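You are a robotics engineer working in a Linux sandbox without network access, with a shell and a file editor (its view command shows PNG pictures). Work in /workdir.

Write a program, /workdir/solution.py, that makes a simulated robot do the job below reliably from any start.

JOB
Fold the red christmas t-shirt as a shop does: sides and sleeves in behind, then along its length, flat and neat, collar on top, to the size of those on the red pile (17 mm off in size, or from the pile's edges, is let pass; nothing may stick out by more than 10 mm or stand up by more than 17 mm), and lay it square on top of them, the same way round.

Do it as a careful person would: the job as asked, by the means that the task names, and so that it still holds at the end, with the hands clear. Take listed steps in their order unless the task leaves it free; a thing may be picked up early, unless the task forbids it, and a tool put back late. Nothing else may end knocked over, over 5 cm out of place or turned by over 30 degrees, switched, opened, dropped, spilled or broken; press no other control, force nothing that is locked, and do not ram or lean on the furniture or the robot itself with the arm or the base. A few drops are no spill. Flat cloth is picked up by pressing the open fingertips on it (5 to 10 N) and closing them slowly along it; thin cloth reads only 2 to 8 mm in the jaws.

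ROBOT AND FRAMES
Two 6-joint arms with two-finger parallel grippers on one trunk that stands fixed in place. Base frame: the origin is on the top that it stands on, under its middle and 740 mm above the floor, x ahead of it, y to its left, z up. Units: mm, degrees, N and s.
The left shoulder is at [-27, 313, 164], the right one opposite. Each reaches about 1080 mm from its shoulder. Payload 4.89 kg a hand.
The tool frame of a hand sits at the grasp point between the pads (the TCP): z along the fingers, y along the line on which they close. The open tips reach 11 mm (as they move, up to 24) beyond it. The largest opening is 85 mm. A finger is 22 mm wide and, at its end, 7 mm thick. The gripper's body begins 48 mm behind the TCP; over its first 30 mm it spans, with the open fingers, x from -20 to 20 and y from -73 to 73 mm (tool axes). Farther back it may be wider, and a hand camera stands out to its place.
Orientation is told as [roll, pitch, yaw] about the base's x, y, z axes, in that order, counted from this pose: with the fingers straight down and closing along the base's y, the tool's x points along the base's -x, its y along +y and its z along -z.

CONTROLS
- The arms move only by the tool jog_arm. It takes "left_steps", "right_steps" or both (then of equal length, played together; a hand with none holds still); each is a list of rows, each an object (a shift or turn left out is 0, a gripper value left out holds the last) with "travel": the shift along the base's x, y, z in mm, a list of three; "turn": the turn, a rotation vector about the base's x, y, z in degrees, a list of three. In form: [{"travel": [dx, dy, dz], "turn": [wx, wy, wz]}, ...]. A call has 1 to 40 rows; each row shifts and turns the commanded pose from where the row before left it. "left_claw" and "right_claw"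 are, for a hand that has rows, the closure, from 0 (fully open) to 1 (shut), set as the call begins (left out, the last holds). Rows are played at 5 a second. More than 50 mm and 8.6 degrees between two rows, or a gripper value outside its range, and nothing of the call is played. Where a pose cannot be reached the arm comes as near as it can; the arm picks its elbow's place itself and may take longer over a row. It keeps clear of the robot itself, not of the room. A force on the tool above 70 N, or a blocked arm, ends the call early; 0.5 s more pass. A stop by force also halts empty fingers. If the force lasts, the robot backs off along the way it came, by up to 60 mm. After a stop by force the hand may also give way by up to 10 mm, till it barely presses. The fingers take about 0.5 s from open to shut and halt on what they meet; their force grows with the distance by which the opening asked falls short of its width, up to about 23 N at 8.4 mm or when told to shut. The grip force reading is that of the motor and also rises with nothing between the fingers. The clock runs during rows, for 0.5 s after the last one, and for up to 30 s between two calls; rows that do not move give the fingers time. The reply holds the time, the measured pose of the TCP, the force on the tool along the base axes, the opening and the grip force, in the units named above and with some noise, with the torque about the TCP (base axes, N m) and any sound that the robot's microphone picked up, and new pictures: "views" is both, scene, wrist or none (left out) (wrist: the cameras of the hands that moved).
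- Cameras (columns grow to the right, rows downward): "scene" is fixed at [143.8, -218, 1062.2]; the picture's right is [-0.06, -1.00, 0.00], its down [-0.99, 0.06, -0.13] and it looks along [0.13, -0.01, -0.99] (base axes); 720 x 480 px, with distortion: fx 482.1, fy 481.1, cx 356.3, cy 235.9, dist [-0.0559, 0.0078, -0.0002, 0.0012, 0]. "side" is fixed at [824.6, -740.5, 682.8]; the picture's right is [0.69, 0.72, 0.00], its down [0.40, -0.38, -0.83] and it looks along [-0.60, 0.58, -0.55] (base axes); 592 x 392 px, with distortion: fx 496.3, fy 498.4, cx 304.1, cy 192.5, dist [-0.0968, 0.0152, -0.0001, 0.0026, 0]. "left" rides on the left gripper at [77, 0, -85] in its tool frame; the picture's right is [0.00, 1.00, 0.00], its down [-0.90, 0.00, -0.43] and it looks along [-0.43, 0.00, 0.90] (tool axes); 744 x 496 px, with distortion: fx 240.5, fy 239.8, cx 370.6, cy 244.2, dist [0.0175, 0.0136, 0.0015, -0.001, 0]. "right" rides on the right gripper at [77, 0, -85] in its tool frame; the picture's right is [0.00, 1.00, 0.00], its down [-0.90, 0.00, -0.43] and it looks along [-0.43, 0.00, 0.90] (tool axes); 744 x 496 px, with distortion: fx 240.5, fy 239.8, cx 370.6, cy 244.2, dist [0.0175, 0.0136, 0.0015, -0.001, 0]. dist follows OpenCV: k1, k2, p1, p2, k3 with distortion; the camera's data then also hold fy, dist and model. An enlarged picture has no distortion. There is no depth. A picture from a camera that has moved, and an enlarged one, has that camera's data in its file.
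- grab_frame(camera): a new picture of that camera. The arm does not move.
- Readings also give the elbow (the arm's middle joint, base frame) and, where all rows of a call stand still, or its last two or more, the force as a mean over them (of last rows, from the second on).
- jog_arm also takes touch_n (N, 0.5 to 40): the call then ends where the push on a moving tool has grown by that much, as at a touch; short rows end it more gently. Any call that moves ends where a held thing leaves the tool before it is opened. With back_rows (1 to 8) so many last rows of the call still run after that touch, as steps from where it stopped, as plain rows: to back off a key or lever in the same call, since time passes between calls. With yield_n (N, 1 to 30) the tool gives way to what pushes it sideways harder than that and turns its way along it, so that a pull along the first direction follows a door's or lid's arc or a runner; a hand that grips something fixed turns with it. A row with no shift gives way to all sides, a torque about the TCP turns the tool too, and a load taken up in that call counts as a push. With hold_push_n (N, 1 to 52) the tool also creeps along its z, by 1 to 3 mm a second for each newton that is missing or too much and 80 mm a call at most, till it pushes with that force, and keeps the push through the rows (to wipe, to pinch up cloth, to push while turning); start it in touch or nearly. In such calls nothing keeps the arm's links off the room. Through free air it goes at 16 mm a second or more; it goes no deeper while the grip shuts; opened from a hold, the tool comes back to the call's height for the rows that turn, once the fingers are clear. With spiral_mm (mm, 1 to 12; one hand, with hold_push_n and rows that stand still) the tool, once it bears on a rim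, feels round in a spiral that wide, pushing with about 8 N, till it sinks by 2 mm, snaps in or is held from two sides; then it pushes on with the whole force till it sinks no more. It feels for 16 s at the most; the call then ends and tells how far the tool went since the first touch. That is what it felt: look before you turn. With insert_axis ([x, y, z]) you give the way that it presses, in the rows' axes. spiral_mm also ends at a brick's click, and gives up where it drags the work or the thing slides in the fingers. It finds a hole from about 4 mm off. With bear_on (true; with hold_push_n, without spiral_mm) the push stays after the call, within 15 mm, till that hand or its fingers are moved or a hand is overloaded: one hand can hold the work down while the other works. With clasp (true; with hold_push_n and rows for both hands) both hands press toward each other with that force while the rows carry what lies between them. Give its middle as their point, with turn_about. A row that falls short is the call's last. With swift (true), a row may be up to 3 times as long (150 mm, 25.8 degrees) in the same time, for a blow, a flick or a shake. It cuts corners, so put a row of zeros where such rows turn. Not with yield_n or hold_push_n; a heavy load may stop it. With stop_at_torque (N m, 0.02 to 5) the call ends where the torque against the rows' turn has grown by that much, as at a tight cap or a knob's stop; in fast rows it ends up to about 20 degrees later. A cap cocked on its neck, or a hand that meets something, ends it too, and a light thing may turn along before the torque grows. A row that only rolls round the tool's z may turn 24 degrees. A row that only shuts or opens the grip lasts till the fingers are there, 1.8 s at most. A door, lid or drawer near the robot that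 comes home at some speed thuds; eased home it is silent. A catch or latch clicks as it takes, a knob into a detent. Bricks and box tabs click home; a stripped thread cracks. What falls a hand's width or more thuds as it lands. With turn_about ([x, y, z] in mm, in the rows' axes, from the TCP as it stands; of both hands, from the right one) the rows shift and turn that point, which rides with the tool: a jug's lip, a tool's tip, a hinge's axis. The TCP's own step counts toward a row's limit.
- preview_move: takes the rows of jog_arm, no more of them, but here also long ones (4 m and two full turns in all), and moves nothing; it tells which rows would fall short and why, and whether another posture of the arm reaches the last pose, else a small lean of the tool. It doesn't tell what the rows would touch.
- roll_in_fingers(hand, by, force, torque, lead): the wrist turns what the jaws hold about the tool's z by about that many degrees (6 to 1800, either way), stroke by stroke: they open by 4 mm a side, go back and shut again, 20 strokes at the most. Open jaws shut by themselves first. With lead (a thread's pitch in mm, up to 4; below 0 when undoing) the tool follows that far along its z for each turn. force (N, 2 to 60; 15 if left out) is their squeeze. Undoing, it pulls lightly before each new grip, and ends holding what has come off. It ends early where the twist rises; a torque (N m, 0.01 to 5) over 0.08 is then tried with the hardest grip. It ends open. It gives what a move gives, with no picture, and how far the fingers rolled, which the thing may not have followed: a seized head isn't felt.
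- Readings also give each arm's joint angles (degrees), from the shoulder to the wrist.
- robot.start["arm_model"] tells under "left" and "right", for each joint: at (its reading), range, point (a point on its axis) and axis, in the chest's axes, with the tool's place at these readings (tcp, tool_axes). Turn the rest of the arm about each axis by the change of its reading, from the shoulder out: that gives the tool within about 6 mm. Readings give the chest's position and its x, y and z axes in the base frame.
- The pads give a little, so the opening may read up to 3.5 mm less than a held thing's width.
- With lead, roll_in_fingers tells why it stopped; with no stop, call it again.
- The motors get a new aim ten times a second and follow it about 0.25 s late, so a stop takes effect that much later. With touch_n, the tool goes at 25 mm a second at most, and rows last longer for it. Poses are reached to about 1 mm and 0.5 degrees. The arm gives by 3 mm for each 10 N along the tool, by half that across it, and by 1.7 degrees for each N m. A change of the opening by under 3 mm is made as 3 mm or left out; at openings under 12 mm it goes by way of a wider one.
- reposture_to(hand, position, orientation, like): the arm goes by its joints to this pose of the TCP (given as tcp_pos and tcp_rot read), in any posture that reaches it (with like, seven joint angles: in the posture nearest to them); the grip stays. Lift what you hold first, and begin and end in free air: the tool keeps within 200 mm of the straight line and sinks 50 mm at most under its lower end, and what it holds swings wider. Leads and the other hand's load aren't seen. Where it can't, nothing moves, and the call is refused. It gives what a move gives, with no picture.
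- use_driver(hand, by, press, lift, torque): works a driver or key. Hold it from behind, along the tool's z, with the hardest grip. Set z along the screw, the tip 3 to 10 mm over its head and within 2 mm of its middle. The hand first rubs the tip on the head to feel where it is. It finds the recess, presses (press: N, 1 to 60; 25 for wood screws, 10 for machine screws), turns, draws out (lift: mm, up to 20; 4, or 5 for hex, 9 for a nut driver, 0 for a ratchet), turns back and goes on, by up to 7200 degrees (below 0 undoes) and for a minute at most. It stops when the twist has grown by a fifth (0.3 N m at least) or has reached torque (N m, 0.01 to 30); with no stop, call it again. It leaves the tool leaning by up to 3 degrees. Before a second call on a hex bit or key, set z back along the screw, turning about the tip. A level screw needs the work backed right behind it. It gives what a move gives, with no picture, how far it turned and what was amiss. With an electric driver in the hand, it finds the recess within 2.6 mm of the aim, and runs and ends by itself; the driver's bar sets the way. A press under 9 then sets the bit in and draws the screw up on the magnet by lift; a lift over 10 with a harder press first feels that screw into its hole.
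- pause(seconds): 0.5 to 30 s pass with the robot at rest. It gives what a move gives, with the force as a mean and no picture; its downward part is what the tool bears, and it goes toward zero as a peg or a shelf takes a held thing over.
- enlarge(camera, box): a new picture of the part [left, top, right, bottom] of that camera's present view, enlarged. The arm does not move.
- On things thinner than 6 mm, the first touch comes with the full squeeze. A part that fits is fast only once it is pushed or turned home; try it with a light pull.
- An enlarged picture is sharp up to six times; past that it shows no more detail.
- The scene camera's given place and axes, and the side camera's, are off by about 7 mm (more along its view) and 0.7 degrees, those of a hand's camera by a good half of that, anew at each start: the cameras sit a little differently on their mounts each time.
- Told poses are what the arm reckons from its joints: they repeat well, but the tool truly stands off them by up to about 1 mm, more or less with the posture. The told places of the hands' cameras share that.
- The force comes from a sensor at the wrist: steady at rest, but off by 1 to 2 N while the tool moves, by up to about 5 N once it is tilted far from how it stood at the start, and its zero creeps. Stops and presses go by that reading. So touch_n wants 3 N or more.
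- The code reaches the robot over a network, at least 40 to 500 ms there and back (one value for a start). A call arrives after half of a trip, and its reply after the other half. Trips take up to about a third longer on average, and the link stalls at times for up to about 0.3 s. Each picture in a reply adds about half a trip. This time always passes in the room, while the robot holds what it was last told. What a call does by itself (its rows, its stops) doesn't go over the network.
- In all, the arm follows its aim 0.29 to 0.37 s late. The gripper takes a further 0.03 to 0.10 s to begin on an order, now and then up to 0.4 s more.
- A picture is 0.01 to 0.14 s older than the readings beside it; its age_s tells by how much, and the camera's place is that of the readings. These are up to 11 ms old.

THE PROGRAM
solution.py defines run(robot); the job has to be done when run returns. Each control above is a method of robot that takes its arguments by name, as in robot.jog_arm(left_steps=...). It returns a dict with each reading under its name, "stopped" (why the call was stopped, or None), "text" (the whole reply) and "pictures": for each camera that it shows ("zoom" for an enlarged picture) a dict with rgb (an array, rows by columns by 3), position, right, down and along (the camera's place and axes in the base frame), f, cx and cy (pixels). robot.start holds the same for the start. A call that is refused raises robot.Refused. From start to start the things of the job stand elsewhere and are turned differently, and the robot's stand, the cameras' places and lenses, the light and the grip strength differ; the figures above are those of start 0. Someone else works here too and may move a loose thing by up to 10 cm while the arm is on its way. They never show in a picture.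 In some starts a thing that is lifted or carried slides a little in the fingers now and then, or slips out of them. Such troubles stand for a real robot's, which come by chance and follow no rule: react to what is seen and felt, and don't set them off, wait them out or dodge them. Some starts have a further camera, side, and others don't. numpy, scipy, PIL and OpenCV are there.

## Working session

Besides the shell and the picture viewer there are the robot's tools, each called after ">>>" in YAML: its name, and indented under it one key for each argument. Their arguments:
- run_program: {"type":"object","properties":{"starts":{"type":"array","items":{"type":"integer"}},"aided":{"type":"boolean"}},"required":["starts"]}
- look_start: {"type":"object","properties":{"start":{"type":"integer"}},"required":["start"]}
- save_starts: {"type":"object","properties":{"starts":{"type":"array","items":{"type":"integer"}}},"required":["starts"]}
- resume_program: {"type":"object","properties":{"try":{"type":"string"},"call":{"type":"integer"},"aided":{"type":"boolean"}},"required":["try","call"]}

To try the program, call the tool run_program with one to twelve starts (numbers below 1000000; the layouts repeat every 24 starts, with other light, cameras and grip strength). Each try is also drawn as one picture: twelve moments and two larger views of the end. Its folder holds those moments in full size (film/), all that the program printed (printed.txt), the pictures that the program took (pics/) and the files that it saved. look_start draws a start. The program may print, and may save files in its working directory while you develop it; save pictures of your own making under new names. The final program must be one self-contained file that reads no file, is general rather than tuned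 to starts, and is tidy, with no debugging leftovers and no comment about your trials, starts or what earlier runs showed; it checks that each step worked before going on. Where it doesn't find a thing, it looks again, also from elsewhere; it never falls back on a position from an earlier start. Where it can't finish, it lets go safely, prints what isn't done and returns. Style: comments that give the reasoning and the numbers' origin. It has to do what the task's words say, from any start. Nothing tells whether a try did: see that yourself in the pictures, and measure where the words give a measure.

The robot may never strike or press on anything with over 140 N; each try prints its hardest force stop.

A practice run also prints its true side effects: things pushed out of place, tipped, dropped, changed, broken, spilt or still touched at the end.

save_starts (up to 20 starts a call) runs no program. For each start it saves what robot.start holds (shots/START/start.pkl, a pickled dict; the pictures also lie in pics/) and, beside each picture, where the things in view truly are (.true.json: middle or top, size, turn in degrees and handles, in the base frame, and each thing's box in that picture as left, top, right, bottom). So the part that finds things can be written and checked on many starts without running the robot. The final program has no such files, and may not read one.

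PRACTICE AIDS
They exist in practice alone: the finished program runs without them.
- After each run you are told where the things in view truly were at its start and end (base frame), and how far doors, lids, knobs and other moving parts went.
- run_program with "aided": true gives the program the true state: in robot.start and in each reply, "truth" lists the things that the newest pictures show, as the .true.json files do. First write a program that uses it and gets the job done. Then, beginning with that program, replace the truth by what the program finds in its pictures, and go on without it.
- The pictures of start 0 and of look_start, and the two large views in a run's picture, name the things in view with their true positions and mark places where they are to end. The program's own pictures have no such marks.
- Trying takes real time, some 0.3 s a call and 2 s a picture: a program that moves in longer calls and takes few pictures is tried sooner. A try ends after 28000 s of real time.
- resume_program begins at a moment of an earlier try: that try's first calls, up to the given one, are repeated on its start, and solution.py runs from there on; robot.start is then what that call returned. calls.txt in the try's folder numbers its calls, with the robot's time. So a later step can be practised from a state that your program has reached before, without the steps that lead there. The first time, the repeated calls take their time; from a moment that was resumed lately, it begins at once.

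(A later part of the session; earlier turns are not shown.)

```bash
cd /workdir; cat src/a_head.py src/b_arm.py
```

```text
import contextlib
import itertools
from collections import namedtuple

import cv2
import numpy as np
from scipy import ndimage, optimize, spatial, stats
from scipy.spatial.transform import Rotation

HANDS = ("left", "right")
UP = np.array([0.0, 0.0, 1.0])


class Trouble(Exception):
    """A step did not work; the caller looks again and decides anew."""


class Missed(Trouble):
    """The fingers caught no cloth and have left it as it lay."""


def unit(v):
    v = np.asarray(v, float)
    return v / (np.linalg.norm(v, axis=-1, keepdims=True) + 1e-9)


def heading(degrees):
    return np.stack([np.cos(np.radians(degrees)), np.sin(np.radians(degrees))], -1)


def angle(v):
    return np.degrees(np.arctan2(v[..., 1], v[..., 0]))


def wrap(degrees):
    return (degrees + 180) % 360 - 180


def across(v):
    """v turned a quarter turn anticlockwise."""
    return np.stack([-v[..., 1], v[..., 0]], -1)


def length(v):
    return np.linalg.norm(v, axis=-1)


# ---------------------------------------------------------------------------
# The arms' shape. A hand's pose is six numbers: the place of the shut
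# fingertips, the yaw, and the lean (degrees towards x and y) of the wrist.
# ---------------------------------------------------------------------------

TIP = 24.0                      # shut fingertips beyond the TCP (data sheet)
BASES = np.array([[60.0, 420.0, 0.0], [60.0, -420.0, 0.0]])
# Link lengths as robot.start["arm_model"] gives them.
SHOULDER_Z, UPPER_ARM, FOREARM, WRIST_OFFSET, WRIST_LINK, TOOL_LINK = 164, 425, 392.2, 133.3, 100, 242


def tool_axes(pose):
    yaw, lean = np.radians(pose[..., 3]), np.radians(pose[..., 4:6])
    tilt = length(lean)[..., None] + 1e-9
    k = np.concatenate([across(lean), 0 * tilt], -1) / tilt

    def tilted(x, y):
        v = np.stack([x, y, 0 * x], -1)
        along = (k * v).sum(-1, keepdims=True)
        return v * np.cos(tilt) + np.cross(k, v) * np.sin(tilt) + k * along * (1 - np.cos(tilt))

    x, y = tilted(-np.cos(yaw), -np.sin(yaw)), tilted(-np.sin(yaw), np.cos(yaw))
    return x, y, np.cross(x, y)


def tcp_frame(pose):
    """The TCP's place, and its turn counted from the fingers-down pose."""
    x, y, z = tool_axes(pose)
    return pose[..., :3] - TIP * z, Rotation.from_matrix(np.stack([-x, y, -z], -1))


# Each link is a row of balls: (name, radius, count). The radii are those at
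# which preview_move begins to report that the arm would meet the robot.
LINKS = [("shoulder", 90, 2), ("upper", 70, 8), ("elbow", 55, 3), ("forearm", 48, 9),
         ("wrist1", 44, 4), ("wrist2", 44, 3), ("wrist3", 44, 3), ("body", 38, 2),
         ("knuckles", 15, 5), ("finger", 11, 3), ("finger", 11, 3), ("camera", 15, 2),
         ("load", 0, 3)]
BALL_LINK = np.array([name for name, _, n in LINKS for _ in range(n)])
BALL_RADIUS = np.array([float(r) for _, r, n in LINKS for _ in range(n)])
# The robot's fixed parts: both bases, and the foot, bracket and pole between them.
STAND = [((60, 420, 20), (60, 420, 175), 100, 3), ((60, -420, 20), (60, -420, 175), 100, 3),
         ((0, 0, 10), (0, 0, 50), 55, 2), ((-80, 0, 78), (25, 0, 78), 28, 4),
         ((-8, 0, 80), (-200, 0, 790), 38, 18)]
STAND_BALLS = np.concatenate([np.linspace(a, b, n) for a, b, _, n in STAND])
STAND_RADIUS = np.array([float(r) for _, _, r, n in STAND for _ in range(n)])


def arm_shape(hand, pose, gap):
    """The arm's balls, and how far (about mm) its joints are from their ends."""
    x, y, z = tool_axes(pose)
    side = (-1, 1)[hand]
    tcp = pose[..., :3] - TIP * z
    wrist3 = tcp - TOOL_LINK * z
    out = (wrist3 - BASES[hand])[..., :2]
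    swing = angle(out) - side * np.degrees(np.arcsin(np.minimum(WRIST_OFFSET / length(out), 1)))
    ahead = np.concatenate([heading(swing), 0 * swing[..., None]], -1)
    inward = side * np.cross(UP, ahead)
    link = unit(side * np.cross(z, inward))
    wrist2 = wrist3 - WRIST_LINK * link
    shoulder = BASES[hand] + SHOULDER_Z * UP + 0 * tcp
    far, high = ((wrist2 - shoulder) * ahead).sum(-1), (wrist2 - shoulder)[..., 2]
    reach = np.hypot(far, high)
    rise = np.arctan2(high, far) + np.arccos(np.clip(
        (UPPER_ARM ** 2 + reach ** 2 - FOREARM ** 2) / (2 * UPPER_ARM * reach), -1, 1))
    elbow = shoulder + UPPER_ARM * (np.cos(rise)[..., None] * ahead + np.sin(rise)[..., None] * UP)
    wrist1 = wrist2 - WRIST_OFFSET * inward
    roll = np.degrees(np.arctan2(-(y * link).sum(-1), -(x * link).sum(-1)))
    roll = pose[..., 3] - swing + wrap(roll - pose[..., 3] + swing)
    knuckle, finger, end = (42 + 18 * gap / 85) * y, (gap / 2 + 6) * y, (12 - 12 * gap / 85) * z
    ends = [(shoulder + 70 * inward, shoulder + 142 * inward),
            (shoulder + 138 * inward, elbow + 138 * inward),
            (elbow + 150 * inward, elbow + 7 * inward), (elbow + 7 * inward, wrist1 + 7 * inward),
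            (wrist1 - 10 * inward, wrist2), (wrist2 - 20 * link, wrist3 - 30 * link),
            (wrist3 - 15 * z, tcp - 165 * z), (tcp - 130 * z, tcp - 95 * z),
            (tcp - 63 * z - knuckle, tcp - 63 * z + knuckle),
            (tcp - 35 * z + finger, tcp + end + finger), (tcp - 35 * z - finger, tcp + end - finger),
            (tcp + 80 * x - 92 * z, tcp + 50 * x - 110 * z), (pose[..., :3] - 40 * UP, pose[..., :3] - 140 * UP)]
    balls = np.concatenate([np.linspace(a, b, n, axis=-2) for (a, b), (_, _, n) in zip(ends, LINKS)], -2)
    # A nearly straight elbow is slow, and the last joint ends at 175 degrees.
    slack = np.stack([810 - reach, reach - 130, 2 * (172 - np.abs(roll)), 2 * (165 - np.abs(swing))], -1)
    return balls, slack


def least_distances(loaded):
    """For each ball of the arms, how near each ball of the robot may come.
    The load is the folded shirt that hangs under a hand."""
    n = len(BALL_RADIUS)
    least = np.tile(BALL_RADIUS, 2)[:, None] + np.r_[BALL_RADIUS, BALL_RADIUS, STAND_RADIUS]
    root, load = np.isin(BALL_LINK, ("shoulder", "upper")), BALL_LINK == "load"
    arm = root | np.isin(BALL_LINK, ("elbow", "forearm"))
    hand = ~arm & ~load & (BALL_LINK != "wrist1")
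    tested = np.zeros(least.shape, bool)
    tested[:n, n:2 * n] = np.outer(~load, ~load) | loaded * (np.outer(load, root) | np.outer(root, load))
    for k in (0, n):
        tested[k:k + n, k:k + n] = np.outer(hand | loaded * load, root)
        tested[k:k + n, 2 * n:] = (~root & ~load)[:, None]
    # Two arms that move together lag unequally; the long links sweep widest.
    least[:n, n:2 * n] += 10 + 25 * np.logical_or.outer(*[arm & ~root] * 2)
    least[np.tile(load, 2)] -= 12   # cloth needs none of the margin that the robot keeps
    return np.where(tested, least, -1e3)


LEAST = least_distances(False), least_distances(True)
MAY_TOUCH = np.tile(np.isin(BALL_LINK, ("finger", "load")), 2)


def crowding(poses, gaps, walls, loaded, margin):
    """For pairs of poses [n, 2, 6]: a penalty for links that come nearer than
    the margin to anything, its slope by each pose, and each pair's least room."""
    nudged = poses[None] + 0.1 * np.r_[np.zeros((1, 6)), np.eye(6)][:, None, None]
    shapes = [arm_shape(h, nudged[:, :, h], gaps[h]) for h in (0, 1)]
    balls = np.concatenate([s[0][0] for s in shapes], 1)
    count, n = balls.shape[:2]
    others = np.concatenate([balls, np.broadcast_to(STAND_BALLS, (count,) + STAND_BALLS.shape)], 1)
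    square = ((balls ** 2).sum(-1)[:, :, None] + (others ** 2).sum(-1)[:, None]
              - 2 * balls @ others.transpose(0, 2, 1))
    s, i, j = np.nonzero(square < np.maximum(LEAST[loaded] + margin, 0) ** 2 - 1e-3)
    apart = balls[s, i] - others[s, j]
    depth = LEAST[loaded][i, j] + margin - length(apart)
    push = np.zeros(others.shape)
    np.add.at(push, (s, i), -2 * depth[:, None] * unit(apart))
    np.add.at(push, (s, j), 2 * depth[:, None] * unit(apart))
    push, penalty, worst = push[:, :n], (depth ** 2).sum(), np.zeros(count)
    np.maximum.at(worst, s, depth)
    radius = np.tile(BALL_RADIUS, 2)
    for normal, offset in walls + [(-UP, 0.0)]:
        depth = np.maximum(balls @ normal + radius + margin - offset, 0)
        if normal[2]:
            depth[:, MAY_TOUCH] = 0
        push += 2 * depth[..., None] * normal
        penalty, worst = penalty + (depth ** 2).sum(), np.maximum(worst, depth.max(1))
    slope = np.zeros(poses.shape)
    for h, (moved, slack) in enumerate(shapes):
        depth = np.maximum(margin - slack[0], 0)
        penalty, worst = penalty + (depth ** 2).sum(), np.maximum(worst, depth.max(1))
        slope[:, h] = 10 * (np.einsum("ksbx,sbx->sk", moved[1:] - moved[0], push[:, h * n // 2:(h + 1) * n // 2])
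                            - np.einsum("ksb,sb->sk", slack[1:] - slack[0], 2 * depth))
    return penalty, slope, margin - worst


# How far a waypoint may give to make room, at the same cost each: mm in x, y,
# z, then degrees of yaw, of lean across and of lean along the closing line.
PINCHING = (0, 0, 0, 5, 12, 3)
HOLDING = (0, 0, 0, 5, 15, 15)
ALOFT = (0, 0, 0, 12, 30, 30)
VIEWING = (25, 25, 15, 15, 5, 5)
PASSING = (100, 100, 30, 60, 30, 30)
IDLE = (150, 150, 80, 90, 30, 30)


def at(place, z, yaw, lean=(0, 0), give=HOLDING):
    """A waypoint: a pose, followed by how far it may give."""
    return np.r_[place[0], place[1], z, yaw, lean, give].astype(float)


def make_room(way, gaps, walls, loaded=False, margin=14.0):
    """Bend waypoints [n, 2, 12] as little as needed for the whole way to be
    free. Gives the poses, the cost of the bending and the least room."""
    wish, count = way[..., :6], len(way)
    basis = np.einsum("nhk,kl->nhkl", way[..., 6:], np.eye(6))
    basis[..., 4, 4:] = way[..., 10:11] * heading(wish[..., 3])
    basis[..., 5, 4:] = way[..., 11:12] * heading(wish[..., 3] + 90)
    step = np.diff(wish, axis=0)
    travel = length(step[..., :3]) + 2 * length(step[..., 3:])
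    along = np.concatenate([[0]] + [k + np.arange(1, m + 1) / m for k, m in
                                    enumerate(np.ceil(travel.max(1) / 70 + 0.1))])
    blend = np.maximum(1 - np.abs(along[:, None] - np.arange(count)), 0)
    # A change of 10 degrees in 100 mm costs as much as one unit of give.
    stiff = np.r_[0, 0, 0, 0.3, 1, 1] / (travel[..., None] + 10)

    def bent(x):
        return np.einsum("nhk,nhkl->nhl", x.reshape(count, 2, 6), basis)

    def cost(x):
        bend = bent(x)
        penalty, slope, _ = crowding(np.einsum("sn,nhk->shk", blend, wish + bend), gaps, walls, loaded, margin)
        slope = np.einsum("sn,shk->nhk", blend, slope) / 4
        change = np.diff(bend, axis=0)
        slope[1:] += 2 * stiff * change
        slope[:-1] -= 2 * stiff * change
        return (x @ x + penalty / 4 + (stiff * change ** 2).sum(),
                2 * x + np.einsum("nhl,nhkl->nhk", slope, basis).ravel())

    # Close to its own base an arm has to lean outwards, so the search starts there;
    # with a load, also towards the other arm, which swings the shoulder out of its way.
    out = wish[..., :2] - BASES[:, :2]
    lean = unit(out + (100, 0) - loaded * BASES[:, :2]) * np.maximum(300 + 50 * loaded - length(out), 0)[..., None] / 5
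    first = np.zeros(wish.shape)
    first[..., 4:] = np.einsum("nhkl,nhl->nhk", basis[..., 4:, 4:], lean) / np.maximum(way[..., 10:], 15) ** 2
    first = first.ravel() if loaded else min(first.ravel(), 0 * first.ravel(), key=lambda x: cost(x)[0])
    best = optimize.minimize(cost, first, jac=True, method="L-BFGS-B",
                             options={"maxiter": 90, "ftol": 1e-4})
    poses = wish + bent(best.x)
    room = crowding(np.einsum("sn,nhk->shk", blend, poses), gaps, walls, loaded, margin)[2]
    if not way[0, :, 6:].any():     # from a tight place, any way that is no tighter will do
        room = room - min(room[0] - 1, 0)
    return poses, best.fun, room.min()
```

```bash
cd /workdir; cat src/c_move.py
```

```text
# ---------------------------------------------------------------------------
# Moving the arms
# ---------------------------------------------------------------------------

OPEN = 85.0                     # the largest opening
CLEAR = 90.0                    # fingertips this high pass over any heap of one shirt
Choice = namedtuple("Choice", "cost way hands gap")


def parked(hand, yaw=0.0):
    """Out of the way: ahead of the arm's own base and above all cloth, and so
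    far out that its shoulder is swung away from the table's middle."""
    return at((340, 1.35 * BASES[hand, 1]), 260, yaw, give=IDLE)


def lowest(pose, gap):
    """The z of a pose at which its fingers touch the table. A leaning fingertip
    (22 mm wide) touches with its corner, and open fingers are shorter than
    shut ones by about gap^2 / 900."""
    sideways, lengthways = np.abs(heading(pose[3] + np.array([0, 90])) @ np.radians(pose[4:6]))
    return 11 * sideways + (gap / 2 + 5) * lengthways - gap ** 2 / 900


class Arms:
    """Both arms, with the poses and openings that were last asked of them."""

    def __init__(self, robot):
        self.robot, self.reply = robot, robot.start
        self.poses, self.gaps, self.holding, self.walls = np.zeros((2, 6)), [OPEN, OPEN], [], []
        self.read_back()

    def reading(self, hand, name):
        return np.asarray(self.reply[HANDS[hand] + "_" + name], float)

    def read_back(self):
        """Take the measured poses for the commanded ones."""
        for hand in (0, 1):
            turn = Rotation.from_euler("xyz", self.reading(hand, "tcp_rot"), degrees=True)
            back = turn.apply(UP)
            lean = unit(back[:2]) * np.degrees(np.arccos(min(back[2], 1)))
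            yaw = (Rotation.from_rotvec([*across(lean), 0], degrees=True).inv() * turn).as_rotvec(degrees=True)[2]
            yaw = self.poses[hand, 3] + wrap(yaw - self.poses[hand, 3])
            self.poses[hand] = np.r_[self.reading(hand, "tcp_pos") - TIP * back, yaw, lean]

    def here(self, hand, shift=(0, 0, 0), give=HOLDING):
        return np.r_[self.poses[hand] + np.r_[shift, 0, 0, 0], give]

    @staticmethod
    def rows(poses, step, turn_step):
        """Both hands' rows from the first pair of poses through the others."""
        rows, frames = [[], []], [tcp_frame(p) for p in poses[0]]
        for start, end in zip(poses, poses[1:]):
            change = end - start
            turn = np.abs(change[:, 3]) + length(change[:, 4:])
            count = int(np.ceil(max((length(change[:, :3]) + 0.45 * turn).max() / step, turn.max() / turn_step) - 0.01))
            for k in range(1, count + 1):
                for hand in (0, 1):
                    place, rot = tcp_frame(start[hand] + change[hand] * k / count)
                    rows[hand].append({"travel": (place - frames[hand][0]).tolist(),
                                       "turn": (rot * frames[hand][1].inv()).as_rotvec(degrees=True).tolist()})
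                    frames[hand] = place, rot
        return rows

    def in_reach(self, poses):
        """Whether the robot's own check passes the way from here too."""
        for coarse in (1, 1.5, 2, 3, 5):
            left, right = self.rows([self.poses, *poses], 45 * coarse, 10 * coarse)
            if len(left) <= 40:
                break
        text = self.robot.preview_move(left_steps=left, right_steps=right)["text"] if left else ""
        if "fall short" in text: log("    preview", len(left), text[:350])  # DEV
        return "fall short" not in text

    def plan(self, tracks):
        """A free way from here through {hand: waypoints}, and its cost. A hand
        without a track steps aside if it is empty and in the way."""
        count = len(next(iter(tracks.values())))
        way = []
        for hand in (0, 1):
            aside = HOLDING if hand in self.holding or self.poses[hand, 2] < CLEAR - 5 else (150, 150, 0, 90, 30, 30)
            way.append([self.here(hand, give=np.zeros(6))]
                       + list(tracks.get(hand, [self.here(hand, give=aside)] * count)))
        # The balls are only a likeness: where the robot objects, more room is left.
        for margin in (14, 26, 40):
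            poses, cost, room = make_room(np.stack(way, 1), self.gaps, self.walls, False, margin)
            if room < 0:
                break
            if self.in_reach(poses[1:]):
                return poses[1:], cost
        raise Trouble("there is no free way")

    def play(self, poses, step=45, gaps=(), rest=0, mend=True, **options):
        """Go through pairs of poses, by at most `step` mm a row, with new
        openings {hand: gap}; then stand still for `rest` rows."""
        for hand in gaps:
            self.gaps[hand] = gaps[hand]
        rows = [some + [{}] * max(rest, not some) for some in self.rows([self.poses, *poses], step, 8)]
        self.poses, short = poses[-1].copy(), False
        for k in range(0, len(rows[0]), 40):
            for hand, name in enumerate(HANDS):
                options.update({name + "_steps": rows[hand][k:k + 40], name + "_claw": 1 - self.gaps[hand] / OPEN})
            self.reply = self.robot.jog_arm(**options)
            trace_reply(self)  # DEV
            short |= "out of reach" in self.reply["text"]
            if self.reply["stopped"]:
                self.read_back()
                if "touch_n" in options:
                    return
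                raise Trouble("a move ended early: %s" % self.reply["stopped"])
        if short:
            # Falling short on the way does no harm if the hands get there in the end.
            self.read_back()
            off = np.abs(self.poses - poses[-1]).max()
            log("short", self.poses - poses[-1])  # DEV
            if off > (25 if mend else 5):
                raise Trouble("a place is out of reach")
            if off > 2 and mend:
                self.play(poses[-1:], mend=False)

    def move(self, tracks, **options):
        self.play(self.plan(tracks)[0], **options)

    def shift(self, shifts, **options):
        """Short straight moves: {hand: [dx, dy, dz]}."""
        self.move({hand: [self.here(hand, shift)] for hand, shift in shifts.items()}, **options)

    def way_to(self, goals):
        """Poses by which empty hands go up, over and through {hand: waypoints};
        where that way is barred, they go higher or by their parking places."""
        rise = {h: self.here(h, (0, 0, max(0, CLEAR - self.poses[h, 2])), ALOFT) for h in goals}
        tries = []
        for detour in (0, 1, 2):
            tracks = {}
            for h, goal in goals.items():
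                via = [np.r_[rise[h][:6] + (goal[0] - rise[h])[:6] * t, PASSING] for t in (1 / 3, 2 / 3)]
                for point in via:
                    point[2], point[8] = max(point[2], CLEAR + 20) + 120 * (detour == 1), 0
                    if detour == 2:
                        point[:3] = parked(h)[:3]
                tracks[h] = [rise[h], *via, *goal]
            try:
                tries.append(self.plan(tracks))
            except Trouble:
                continue
            if tries[-1][1] < 20:
                break
        if not tries:
            raise Trouble("there is no free way")
        return min(tries, key=lambda found: found[1])[0]

    def choose(self, way, gap, orders=None, loaded=False, margin=14.0):
        """Share out the tracks of a way [n, 1 or 2, 12] among the hands. The
        jaws close alike at yaws half a turn apart, so those are tried too.
        Gives the least strained Choice, its way bent to be free."""
        way, choices = np.array(way), []
        for order in orders or ([(0, 1), (1, 0)] if way.shape[1] == 2 else [(0,), (1,)]):
            if len(order) == 2 and (way[:, order[1], 1] - way[:, order[0], 1]).max() > 150:
                continue            # the arms would cross
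            turned = []
            for k, hand in enumerate(order):
                options = [way[:, k] + np.eye(12)[3] * 180 * n for n in range(-3, 4)]
                turned.append([t for t in options if arm_shape(hand, t[:, :6], gap)[1][:, 2].min() > -70])
            for tracks in itertools.product(*turned):
                pairs = np.array([[self.here(h) if h in self.holding else parked(h) for h in (0, 1)]] * len(way))
                pairs[:, order] = np.stack(tracks, 1)
                pairs[..., :6], cost, room = make_room(pairs, [gap, gap], self.walls, loaded, margin)
                if room >= 5:
                    cost += sum(abs(pairs[0, h, 3] - self.poses[h, 3]) for h in order) / 200
                    choices.append(Choice(cost, pairs, list(order), gap))
        if not choices:
            raise Trouble("the hands can't reach there")
        best = min(choices, key=lambda choice: choice.cost)
        log("choice", best.cost, best.hands, len(choices))  # DEV
        return best

    def approach(self, choice):
        """Poses by which the hands come to the choice's first waypoints."""
        first, hands = choice.way[0], choice.hands
        goals = {h: [np.r_[first[h, :2], max(CLEAR, first[h, 2] + 60), first[h, 3:6], ALOFT], first[h]] for h in hands}
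        for other in {0, 1} - set(hands) - set(self.holding):
            goals[other] = [first[other]] * 2
        for hand in hands:
            self.gaps[hand] = choice.gap
        return self.way_to(goals)

    def press(self, choice, thickness=0.0):
        """Press the fingertips on the cloth at the choice's first waypoints."""
        hands, gap = choice.hands, choice.gap
        *over, last = self.approach(choice)

        def down_to(z):
            target = last.copy()
            for h in hands:
                target[h, 2] += z + thickness + lowest(last[h], gap)
            return target

        self.play([*over, down_to(30), down_to(8), down_to(0)])
        for _ in range(4):
            # The arm gives 0.3 mm a newton; 5 to 10 N are wanted.
            missing = np.array([7.5 - self.reading(h, "wrist_force")[2] for h in hands])
            if np.abs(missing).max() < 2.5:
                return
            target = self.poses.copy()
            target[hands, 2] -= 0.3 * missing
            self.play([target])

    def pinch(self, choice, outward, thickness=0.0, sweeping=False, least=0.8):
        """Press and close; `outward` points from each hold to the cloth's edge.
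        A sweeping hand gives way as it closes, so that its inner finger pins
        the cloth and the outer one gathers it. The jaws have to read `least`."""
        hands, gap = choice.hands, choice.gap
        outward = np.broadcast_to(outward, (len(hands), 2))
        self.press(choice, thickness)
        pressed = self.poses.copy()
        for left in np.linspace(gap, 0, 1 + (int(gap // 12) if sweeping else 1))[1:]:
            target = pressed.copy()
            target[hands, :2] -= outward * sweeping * (gap - left) / 2
            target[hands, 2] += [lowest(pressed[h], left) - lowest(pressed[h], gap) for h in hands]
            self.play([target], gaps={h: left for h in hands}, rest=3 * (left == 0))
        self.holding += hands
        if not self.holds(least):
            self.release(max(gap, 30) * outward, hands=hands)
            raise Missed("the fingers did not catch the cloth")

    def holds(self, least=0.8):
        # Empty jaws read 0; this cloth reads 1.5 mm or more.
        return all(self.reading(h, "finger_gap") > least for h in self.holding)

    def check_hold(self, least=0.8):
        if not self.holds(least):
            raise Trouble("the cloth has slipped from a hand")

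    def follow(self, way, **options):
        """Carry the cloth through pairs of waypoints."""
        self.move(dict(enumerate(zip(*way))), **options)
        self.check_hold()

    def stretch(self, most):
        """Draw the hands apart till the cloth is taut. Gives their distance."""
        apart = self.poses[0, :2] - self.poses[1, :2]
        shift = np.r_[unit(apart) * (most - length(apart)) / 2, 0]
        self.shift({0: shift, 1: -shift}, step=8, touch_n=3)
        self.read_back()
        self.check_hold()
        log("span", length(self.poses[0, :2] - self.poses[1, :2]))  # DEV
        return length(self.poses[0, :2] - self.poses[1, :2])

    def release(self, wipe=(0, 0), gap=30.0, hands=None):
        """Open a little, and rise clear. The edge that was held stands between
        the jaws; a low stroke of each hand by `wipe` lays it down first."""
        hands = list(self.holding if hands is None else hands)
        self.holding = [h for h in self.holding if h not in hands]
        if hands:
            self.play([self.poses], gaps={h: gap for h in hands})
            self.move({h: [self.here(h, (*stroke, 0)), self.here(h, (*stroke, 50), ALOFT)]
                       for h, stroke in zip(hands, np.broadcast_to(wipe, (len(hands), 2)))}, step=14)

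    def set_down(self, place):
        """After trouble: lower whatever is still held at a place, let go and rise."""
        self.read_back()
        holding = [h for h in self.holding if self.reading(h, "finger_gap") > 0.5]
        if holding and self.poses[holding, 2].max() > CLEAR:
            shift = place - self.poses[holding, :2].mean(0)
            for tracks in ({h: [self.here(h, (0, 0, max(0, 450 - self.poses[h, 2])), ALOFT),
                                self.here(h, (*shift, max(0, 450 - self.poses[h, 2])), ALOFT),
                                self.here(h, (*shift, CLEAR - self.poses[h, 2]), ALOFT)] for h in holding},
                           {h: [self.here(h, (0, 0, CLEAR - self.poses[h, 2]), PASSING)] for h in holding}):
                with contextlib.suppress(Trouble):
                    self.move(tracks)
                    break
        with contextlib.suppress(Trouble):
            self.release(hands=[h for h in (0, 1) if h in self.holding or self.poses[h, 2] < CLEAR - 5])
```

```bash
cd /workdir; cat src/d_see.py src/dev.py
```

```text
# ---------------------------------------------------------------------------
# Seeing. Pictures are redrawn as maps of a level plane, in base coordinates.
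# ---------------------------------------------------------------------------

CELL = 1.5                      # mm; about a hand camera's pixel from 360 mm
MAP = np.stack(np.meshgrid(np.arange(-150, 720, CELL), np.arange(-680, 680, CELL), indexing="ij"), -1)
SPACING = 4.0                   # mm between the points of an outline


class Frame:
    """A place and a direction on the table: w counts along it, u to its right."""

    def __init__(self, origin, axis):
        self.origin, self.axis = np.array(origin, float), unit(axis)
        self.right = -across(self.axis)

    def __call__(self, u, w):
        return self.origin + np.multiply.outer(u, self.right) + np.multiply.outer(w, self.axis)

    def local(self, points):
        return (points - self.origin) @ np.stack([self.right, self.axis], -1)


class Box(Frame):
    """The smallest rectangle round some points, its axis nearest to `hint`."""

    def __init__(self, points, hint):
        turn = cv2.minAreaRect(points.astype(np.float32))[2]
        axes = heading(turn + 90.0 * np.arange(4))
        super().__init__((0, 0), axes[np.argmax(axes @ hint)])
        inside = self.local(points)
        self.origin = self(*(inside.min(0) + inside.max(0)) / 2)
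        self.size = np.ptp(inside, axis=0)

    def corners(self, margin=0.0):
        return self(*(np.array([[-1, -1], [1, -1], [1, 1], [-1, 1]]) * (self.size / 2 + margin)).T)

    def distance(self, points):
        """How far points lie outside the rectangle (below 0 inside)."""
        out = np.abs(self.local(points)) - self.size / 2
        return length(np.maximum(out, 0)) + np.minimum(out.max(-1), 0)


def cells(points):
    """Points as OpenCV wants them on a map."""
    return np.round((points - MAP[0, 0]) / CELL)[..., ::-1].astype(np.int32)


def filled(polygon):
    return cv2.fillPoly(np.zeros(MAP.shape[:2], np.uint8), [cells(polygon)], 1) > 0


def resampled(loop):
    """A closed line as evenly spaced points, anticlockwise."""
    if (across(loop) * np.roll(loop, -1, 0)).sum() < 0:
        loop = loop[::-1]
    loop = np.r_[loop, loop[:1]]
    arc = np.r_[0, np.cumsum(length(np.diff(loop, axis=0)))]
    steps = np.arange(0, arc[-1] - SPACING / 2, SPACING)
    return np.stack([np.interp(steps, arc, loop[:, k]) for k in (0, 1)], -1)


def outward(loop, reach=2):
    return -across(unit(np.roll(loop, -reach, 0) - np.roll(loop, reach, 0)))


def outlines(mask, least_area):
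    """The outlines of a mask's patches, largest first."""
    found = cv2.findContours(mask.astype(np.uint8), cv2.RETR_EXTERNAL, cv2.CHAIN_APPROX_NONE)[0]
    loops = []
    for contour in sorted(found, key=cv2.contourArea, reverse=True):
        if cv2.contourArea(contour) * CELL ** 2 >= least_area:
            loop = MAP[contour[:, 0, 1], contour[:, 0, 0]]
            loop = resampled(ndimage.gaussian_filter1d(loop, 1.0, axis=0, mode="wrap"))
            loops.append(loop + outward(loop) * CELL / 2)   # the contour runs through the last cells inside
    return loops


def redness(rgb):
    """About 0.7 on the cloth and near 0 on the table, in light and shade alike."""
    return (rgb[..., 0] - rgb[..., 1:].max(-1)) / (rgb[..., 0] + 8)


RED = 0.3                       # the redness of an even mix of cloth and table


class View:
    """A picture with its camera; `mount` corrects the camera's told place
    (mm) and axes (degrees), and `balls` are the robot's links at the time."""

    def __init__(self, picture, mount=np.zeros(6), balls=STAND_BALLS, radii=STAND_RADIUS):
        self.picture, self.balls, self.radii = picture, balls, radii
        axes = np.stack([picture[k] for k in ("right", "down", "along")], -1)
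        self.place = picture["position"] + axes @ mount[:3]
        self.axes = axes @ Rotation.from_rotvec(mount[3:], degrees=True).as_matrix()
        self.maps = {}

    def pixels(self, points, z):
        p = self.picture
        ray = (points - self.place[:2]) @ self.axes[:2] + (z - self.place[2]) * self.axes[2]
        x, y = (ray[..., k] / np.maximum(ray[..., 2], 1) for k in (0, 1))
        k1, k2, p1, p2, k3 = p.get("dist", np.zeros(5))
        r2 = np.minimum(x * x + y * y, 5)
        scale = 1 + r2 * (k1 + r2 * (k2 + r2 * k3))
        return (p["f"] * (x * scale + 2 * p1 * x * y + p2 * (r2 + 2 * x * x)) + p["cx"],
                p.get("fy", p["f"]) * (y * scale + p1 * (r2 + 2 * y * y) + 2 * p2 * x * y) + p["cy"])

    def map(self, z):
        """The colours of the plane at height z; black outside the picture."""
        if z not in self.maps:
            columns, rows = (np.float32(v) for v in self.pixels(MAP, z))
            rgb = cv2.remap(np.float32(self.picture["rgb"]), columns, rows, cv2.INTER_LINEAR)
            self.maps[z] = cv2.GaussianBlur(rgb, (0, 0), 0.8)
        return self.maps[z]

    def red(self, z):
        return ndimage.binary_opening(redness(self.map(z)) > RED)

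    def shows(self, points, z):
        """Whether points are in the picture and not behind the robot."""
        columns, rows = self.pixels(points, z)
        height, width = self.picture["rgb"].shape[:2]
        rays = np.c_[points, np.full(len(points), z)] - self.place
        balls = self.balls - self.place
        depth = unit(rays) @ balls.T
        hidden = ((depth > self.radii + 40) & (depth < length(rays)[:, None])
                  & (length(balls) ** 2 - depth ** 2 < self.radii ** 2)).any(1)
        return ~hidden & (columns > 5) & (columns < width - 5) & (rows > 5) & (rows < height - 5)

    def onto(self, points, z, new_z):
        """Where points of the map at height z lie if they truly are at new_z."""
        return self.place[:2] + (points - self.place[:2]) * (new_z - self.place[2]) / (z - self.place[2])

    def trees(self, z):
        """The middles of the printed trees: green patches on a white disc."""
        rgb = self.map(z)
        green = (rgb[..., 1] - rgb[..., 0]) / (rgb[..., 1] + 8) > 0.13
        green &= rgb[..., 1] > rgb[..., 2]
        labels, count = ndimage.label(ndimage.binary_closing(ndimage.binary_opening(green), iterations=5))
        areas = np.bincount(labels.ravel()) * CELL ** 2
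        return [MAP[labels == k].mean(0) for k in range(1, count + 1) if 500 < areas[k] < 5000]


# ---------------------------------------------------------------------------
# The shirt and the pile
# ---------------------------------------------------------------------------

# Half of the shirt as it lies flat, measured in pictures: u from its middle
# line, w from its hem.
HEM_CORNER, ARMPIT, CUFF_CORNER = np.array([160.0, 0]), np.array([162.0, 257]), np.array([200.0, 250])
SLEEVE_TIP, SHOULDER, NECK = np.array([243.0, 338]), np.array([130.0, 400]), np.array([47.0, 437])
HALF = np.array([HEM_CORNER, ARMPIT, CUFF_CORNER, SLEEVE_TIP, SHOULDER, NECK, (25, 429), (0, 427)])
PATTERN = resampled(np.r_[HALF, HALF[-2::-1] * (-1, 1)])
PRINT_RADIUS, PRINT_W = 67.0, 280.0
FOLDED = np.array([182.0, 222.0])   # only to know the pile by; its size is then measured


def find_pile(view, z):
    """Among the printed trees, the one that a red rectangle surrounds best:
    (score from 0 to 1, the tree's place, the rectangle), or None."""
    u, w = (g.ravel() for g in np.meshgrid(np.arange(-125, 126, 6.0), np.arange(-145, 146, 6.0)))
    tree_w = -55.0                  # the tree lies this far from the pile's middle, away from the collar
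    out = np.maximum(np.abs(u) - FOLDED[0] / 2, np.abs(w) - FOLDED[1] / 2)
    disc = np.hypot(u, w - tree_w) - PRINT_RADIUS
    inside, outside = (out < -6) & (disc > 6) & (w < 90), (out > 8) | (disc < -8)
    red, best = view.red(z), None
    for tree in view.trees(z):
        for turn in range(0, 360, 4):
            frame = Frame(tree - tree_w * heading(turn), heading(turn))
            column, row = np.clip(cells(frame(u, w)), 0, np.array(red.shape[::-1]) - 1).T
            score = red[row, column][inside].mean() - red[row, column][outside].mean()
            if best is None or score > best[0]:
                best = score, tree, frame
    if best is None:
        return None
    return best[0], best[1], Box(best[2](*(FOLDED / 2 * [[-1, -1], [1, -1], [1, 1], [-1, 1]]).T), best[2].axis)


def depth_in(loop, points):
    """How far points lie inside an outline (below 0 outside)."""
    distance, nearest = spatial.cKDTree(loop).query(points)
    return distance * np.sign(((loop[nearest] - points) * outward(loop)[nearest]).sum(-1))


CLOTH_Z = 3.0                   # the height of a flat shirt's outline


class Sight:
    """The shirt in one picture: its outline, and which points of it are true
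    edges rather than the end of what shows."""

    def __init__(self, view, red, outline, seen):
        self.view, self.red, self.outline, self.seen = view, red, outline, seen
        self.middle = MAP[filled(outline)].mean(0)
        self.search, self.normals = spatial.cKDTree(outline), outward(outline)
        self.frame = self.off = None

    def compare(self, model, frame):
        """For each point of a model outline: its place, the nearest point of
        this outline, and how far off that is (99 if it is no such edge)."""
        points = frame(*model.T)
        off, nearest = self.search.query(points)
        facing = ((frame(*outward(model).T) - frame.origin) * self.normals[nearest]).sum(1)
        return points, nearest, np.where(self.seen[nearest] & (facing > 0.7), off, 99)

    def settle(self, model, frame, part=1.0):
        """Shift and turn a frame till that part of the model lies on the outline."""
        for tolerance in (20, 14, 10, 7, 7):
            points, nearest, off = self.compare(model, frame)
            weight, normal = part * np.exp(-(off / tolerance) ** 2 / 2), self.normals[nearest]
            middle = np.average(points, 0, part + np.zeros(len(points)))
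            rows = np.c_[normal, (across(points - middle) * normal).sum(1) / 200]
            error = ((self.outline[nearest] - points) * normal).sum(1)
            step = np.linalg.solve((rows.T * weight) @ rows + 0.5 * np.eye(3), (rows.T * weight) @ error)
            frame = Frame(frame.origin + step[:2] + across(frame.origin - middle) * step[2] / 200,
                          frame.axis + across(frame.axis) * step[2] / 200)
        return frame

    def guesses(self):
        """Frames in which 160 mm of the outline look like the pattern round a corner."""
        window, count = np.arange(-20, 21), len(self.outline)
        pieces = (self.outline @ (1, 1j))[(np.arange(count)[:, None] + window) % count]
        middles = pieces.mean(1)
        pieces = pieces - middles[:, None]
        for corner in [c * (side, 1) for c in (HEM_CORNER, SLEEVE_TIP, NECK) for side in (-1, 1)]:
            piece = (PATTERN @ (1, 1j))[(np.argmin(length(PATTERN - corner)) + window) % len(PATTERN)]
            match = pieces @ np.conj(piece - piece.mean())
            misfit = (np.abs(pieces) ** 2).sum(1) - 2 * np.abs(match)
            dips = np.flatnonzero(misfit == ndimage.minimum_filter1d(misfit, 15, mode="wrap"))
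            for k in dips[np.argsort(misfit[dips])][:4]:
                turn = match[k] / abs(match[k])
                origin = middles[k] - turn * piece.mean()
                yield Frame((origin.real, origin.imag), (-turn.imag, turn.real))

    def fit(self, flat_x, guesses):
        """Lay the flat pattern on the outline so that as much of it as possible
        agrees. Only between the two flat_x need the cloth lie flat."""
        self.seen = self.seen & (self.outline[:, 0] > flat_x[0])

        def score(frame):
            points, _, off = self.compare(PATTERN, frame)
            stray = depth_in(PATTERN, frame.local(self.outline)) < -25
            missing = (depth_in(self.outline, points) < -20) & (points[:, 0] > flat_x[0] + 30) & (points[:, 0] < flat_x[1])
            return np.exp(-(off / 8) ** 2 / 2).sum() - 0.3 * stray.sum() - 0.4 * missing.sum()

        self.frame = max((self.settle(PATTERN, guess) for guess in guesses), key=score)
        self.off = self.compare(PATTERN, self.frame)[2]
        snap_sight(self)  # DEV

    def agreement(self, part):
        """The share of a part of the pattern that the outline follows."""
        return (self.off[part] < 9).sum() / max(len(self.off[part]), 1)

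    def print_shows(self, frame):
        """Whether the cloth is not all red where the print would be."""
        inside = ndimage.binary_erosion(filled(self.outline), iterations=5)
        inside &= length(MAP - frame(0, PRINT_W)) < PRINT_RADIUS + 10
        return (inside & ~self.red).sum() * CELL ** 2 > 120

    def hem(self):
        """A straight edge from whose ends two sides run off squarely, the
        trunk's width apart, can only be the hem. Gives those ends, or None."""
        line, count = self.outline, len(self.outline)
        sharp = self.sharpness(8)
        corners = np.flatnonzero((sharp == ndimage.maximum_filter1d(sharp, 13, mode="wrap")) & (sharp > 7))
        found = []
        for i, j in itertools.permutations(corners, 2):
            frame = Frame(line[i], across(line[j] - line[i]))
            bow = np.abs(frame.local(line[np.arange(i, i + (j - i) % count) % count])[:, 1]).max()
            sides = np.array([frame.local(line[k % count]) for k in (i - np.arange(8, 26), j + np.arange(8, 26))])
            slant = np.abs(angle(sides[:, -1] - sides[:, 0]) - 90).max()
            width = np.diff(sides[..., 0].mean(1))[0]
            # Room is left for a turned corner, and for pleats along the trunk.
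            if bow < 32 and slant < 25 and -30 < width - 2 * HEM_CORNER[0] < 12:
                found.append((bow + slant, i, j))
        return line[list(min(found)[1:])] if found else None

    def sharpness(self, reach):
        """How far each point stands out from the chord between its neighbours."""
        chord = (np.roll(self.outline, reach, 0) + np.roll(self.outline, -reach, 0)) / 2
        return ((self.outline - chord) * self.normals).sum(1)

    def tip(self, k):
        """Outline point k as a tip: its place and the way into the cloth."""
        near = self.outline[(k + np.arange(-12, 13)) % len(self.outline)]
        return self.outline[k], unit(near.mean(0) - self.outline[k])

    def farthest(self, direction, near, reach):
        """The outline's tip in a direction, within reach of a place; or None."""
        close = length(self.outline - near) < reach
        if close.any():
            return self.tip(np.argmax(np.where(close, self.outline @ direction, -np.inf)))
        return None

    def corner(self, local):
        """The outline's tip at a corner of the pattern, if that corner lies flat."""
        place, near = self.frame(*local), length(PATTERN - local) < 50
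        tip = self.farthest(self.frame(*unit(local - (0, 200))) - self.frame.origin, place, 50)
        if tip is None or not self.seen.any():
            return None
        # A pleat may have shifted the corner; it then still has the pattern's shape.
        off = spatial.cKDTree(self.outline[self.seen]).query(self.frame(*PATTERN[near].T) + tip[0] - place)[0]
        return tip if self.agreement(near) > 0.6 or (off < 8).mean() > 0.85 else None

    def tips(self):
        """The outline's tips, those that stand out most first."""
        score = length(self.outline - self.middle) + 2 * self.sharpness(10)
        score = np.where(ndimage.minimum_filter1d(self.seen, 5, mode="wrap"), score, 0)
        peaks = np.flatnonzero((score == ndimage.maximum_filter1d(score, 21, mode="wrap")) & (score > 0))
        return [self.tip(k) for k in peaks[np.argsort(-score[peaks])]]


import os, time, traceback, pickle
START=int(os.getcwd().split('start')[-1]) if 'start' in os.getcwd() else 0
LAY=START%24; VAR=START//24
def log(*a):
    f1=lambda x:np.round(np.asarray(x,float),2 if np.abs(x).max()<2 else 0 if np.size(x)>3 and np.abs(x).max()>50 else 1).tolist() if isinstance(x,(np.ndarray,float,np.floating)) and np.size(x) else [f'{q.name}:{q.lineno}' for q in x] if isinstance(x,list) and x and hasattr(x[0],'lineno') else tuple(f1(y) for y in x) if isinstance(x,tuple) else x
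    with open('log.txt','a') as f: print(*[str(f1(x)).replace('.0,',',').replace('.0]',']') for x in a],file=f)
def trace_reply(s):
    l=s.reply; I=lambda v:str([int(round(x)) for x in v]).replace(' ','')
    names=[f.name for f in traceback.extract_stack()[-7:-1] if f.name not in ('play','move','jog','run','job','shift')]
    log('  ','/'.join(names[-2:]),l['time_s'],*[f"| {I(s.poses[k])} F{I(l[h+'_wrist_force'])} {l[h+'_finger_gap']}/{l[h+'_grip_force']:.0f}" for k,h in enumerate(HANDS)])
    ex=[x for x in l['text'].split('\n') if not x.startswith(('left_','right_','chest','time_s','left joints','right joints','stops so','picture')) and 'as much as was asked' not in x]
    if ex and ex!=['']: log('    !',str(ex)[:260])
    global TRUTH
    for t in l.get('truth') or []:
        if 'own_corners' in t and 'christmas' in t['name']: TRUTH=t; log('    T',t.get('own_corners'),t.get('neck'),t.get('lies_open'),t.get('top_z'))
TRUTH={}; COUNT=[0]
def snap(name,view,z,c,half,lines=(),dots=()):
    s=half/200; g=np.stack(np.meshgrid(c[0]+half-s*np.arange(400),c[1]+half-s*np.arange(400),indexing='ij'),-1)
    im=cv2.remap(view.picture['rgb'],*(np.float32(v) for v in view.pixels(g,z)),cv2.INTER_CUBIC)[:,:,::-1].copy()
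    px=lambda p:np.round((np.array(c)+half-p)/s)[...,::-1].astype(np.int32)
    for l in lines: cv2.polylines(im,[px(l)],True,(255,255,0))
    for p,col in dots: cv2.circle(im,tuple(map(int,px(p))),0,col,-1)
    for k,p in enumerate(TRUTH.get('own_corners',[]) if name=='shirt' else []): cv2.circle(im,tuple(map(int,px(np.array(p[:2])))),4,(0,255,255) if k<2 else (255,255,0),-1)
    cv2.putText(im,f"top {TRUTH.get('top_z')}",(300,392),0,.5,(0,255,255),1)
    COUNT[0]+=1; cv2.imwrite(f's{COUNT[0]:02d}_{name}.png',im); log('snap',COUNT[0],name,'top',TRUTH.get('top_z'))
def snap_sight(s):
    o=s.outline; half=max(170,np.ptp(o,axis=0).max()/2+45)
    dots=[(p,(0,255,0) if e<9 else (255,0,0)) for p,e in zip(s.frame(*PATTERN.T),s.off)] if s.frame else []
    snap(s.name,s.view,s.z,(o.min(0)+o.max(0))/2,half,dots=dots+[(p,(0,255,255)) for p in o[~s.seen]])
def side_zoom(A,name,c,half):
    p=SIDE or A.robot.start['pictures'].get('side')
    if p is None: return
    X=np.array([*c,20])[:3]-p['position']; z=X@p['along']
    u=p['cx']+p['f']*(X@p['right'])/z; v=p['cy']+p['f']*(X@p['down'])/z; d=half*p['f']/z; H,W=392,592
    try:
        q=A.robot.enlarge(camera='side',box=[int(max(0,u-d)),int(max(0,v-d*.8)),int(min(W,u+d)),int(min(H,v+d*.8))])
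        COUNT[0]+=1; cv2.imwrite(f's{COUNT[0]:02d}_z{name}.png',q['pictures']['zoom']['rgb'][:,:,::-1])
    except Exception as e: log('zoom',str(e)[:100])
SIDE=None
class Done(Exception): pass
def save_table(t):
    d={k:v for k,v in t.__dict__.items() if k!='arms'}; d['pile']=(t.pile.corners(),t.pile.axis)
    p=t.arms.robot.start['pictures'].get('side'); d['sidecam']=d.get('sidecam') or (p and {k:v for k,v in p.items() if k!='rgb'})
    pickle.dump(d,open('table.pkl','wb'))
def hand_zoom(A,name):
    side_zoom(A,name,(*A.poses[np.argmax(np.abs(A.poses[:,1])),:2],20),90)
def wrists(A,name):
    for h in HANDS:
        p=A.robot.grab_frame(camera=h)['pictures'][h]; COUNT[0]+=1; cv2.imwrite(f's{COUNT[0]:02d}_w{name}{h[0]}.png',p['rgb'][:,:,::-1])
        pickle.dump((p,A.poses.copy()),open(f'w{COUNT[0]:02d}_{name}{h[0]}.pkl','wb'))
def log_truth(table):
    T=table.arms.robot.grab_frame(camera="scene").get("truth") or []
    s=[t for t in T if 'christmas' in t['name']]; p=sorted([t for t in T if 'folded' in t['name']],key=lambda t:-t['centre'][2])
    if s and p:
        f=Frame(p[0]['centre'][:2],heading(p[0]['yaw']+90.)); c=f.local(np.array(s[0]['corners'],float)[:,:2])
        log("TRUTH corners",c,"thick",s[0]['top_z']-42,"neck",f.local(np.array(s[0]['neck'][:2],float)),"pile err",f.local(table.pile.origin),float(wrap(angle(table.pile.axis)-angle(f.axis))))
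```

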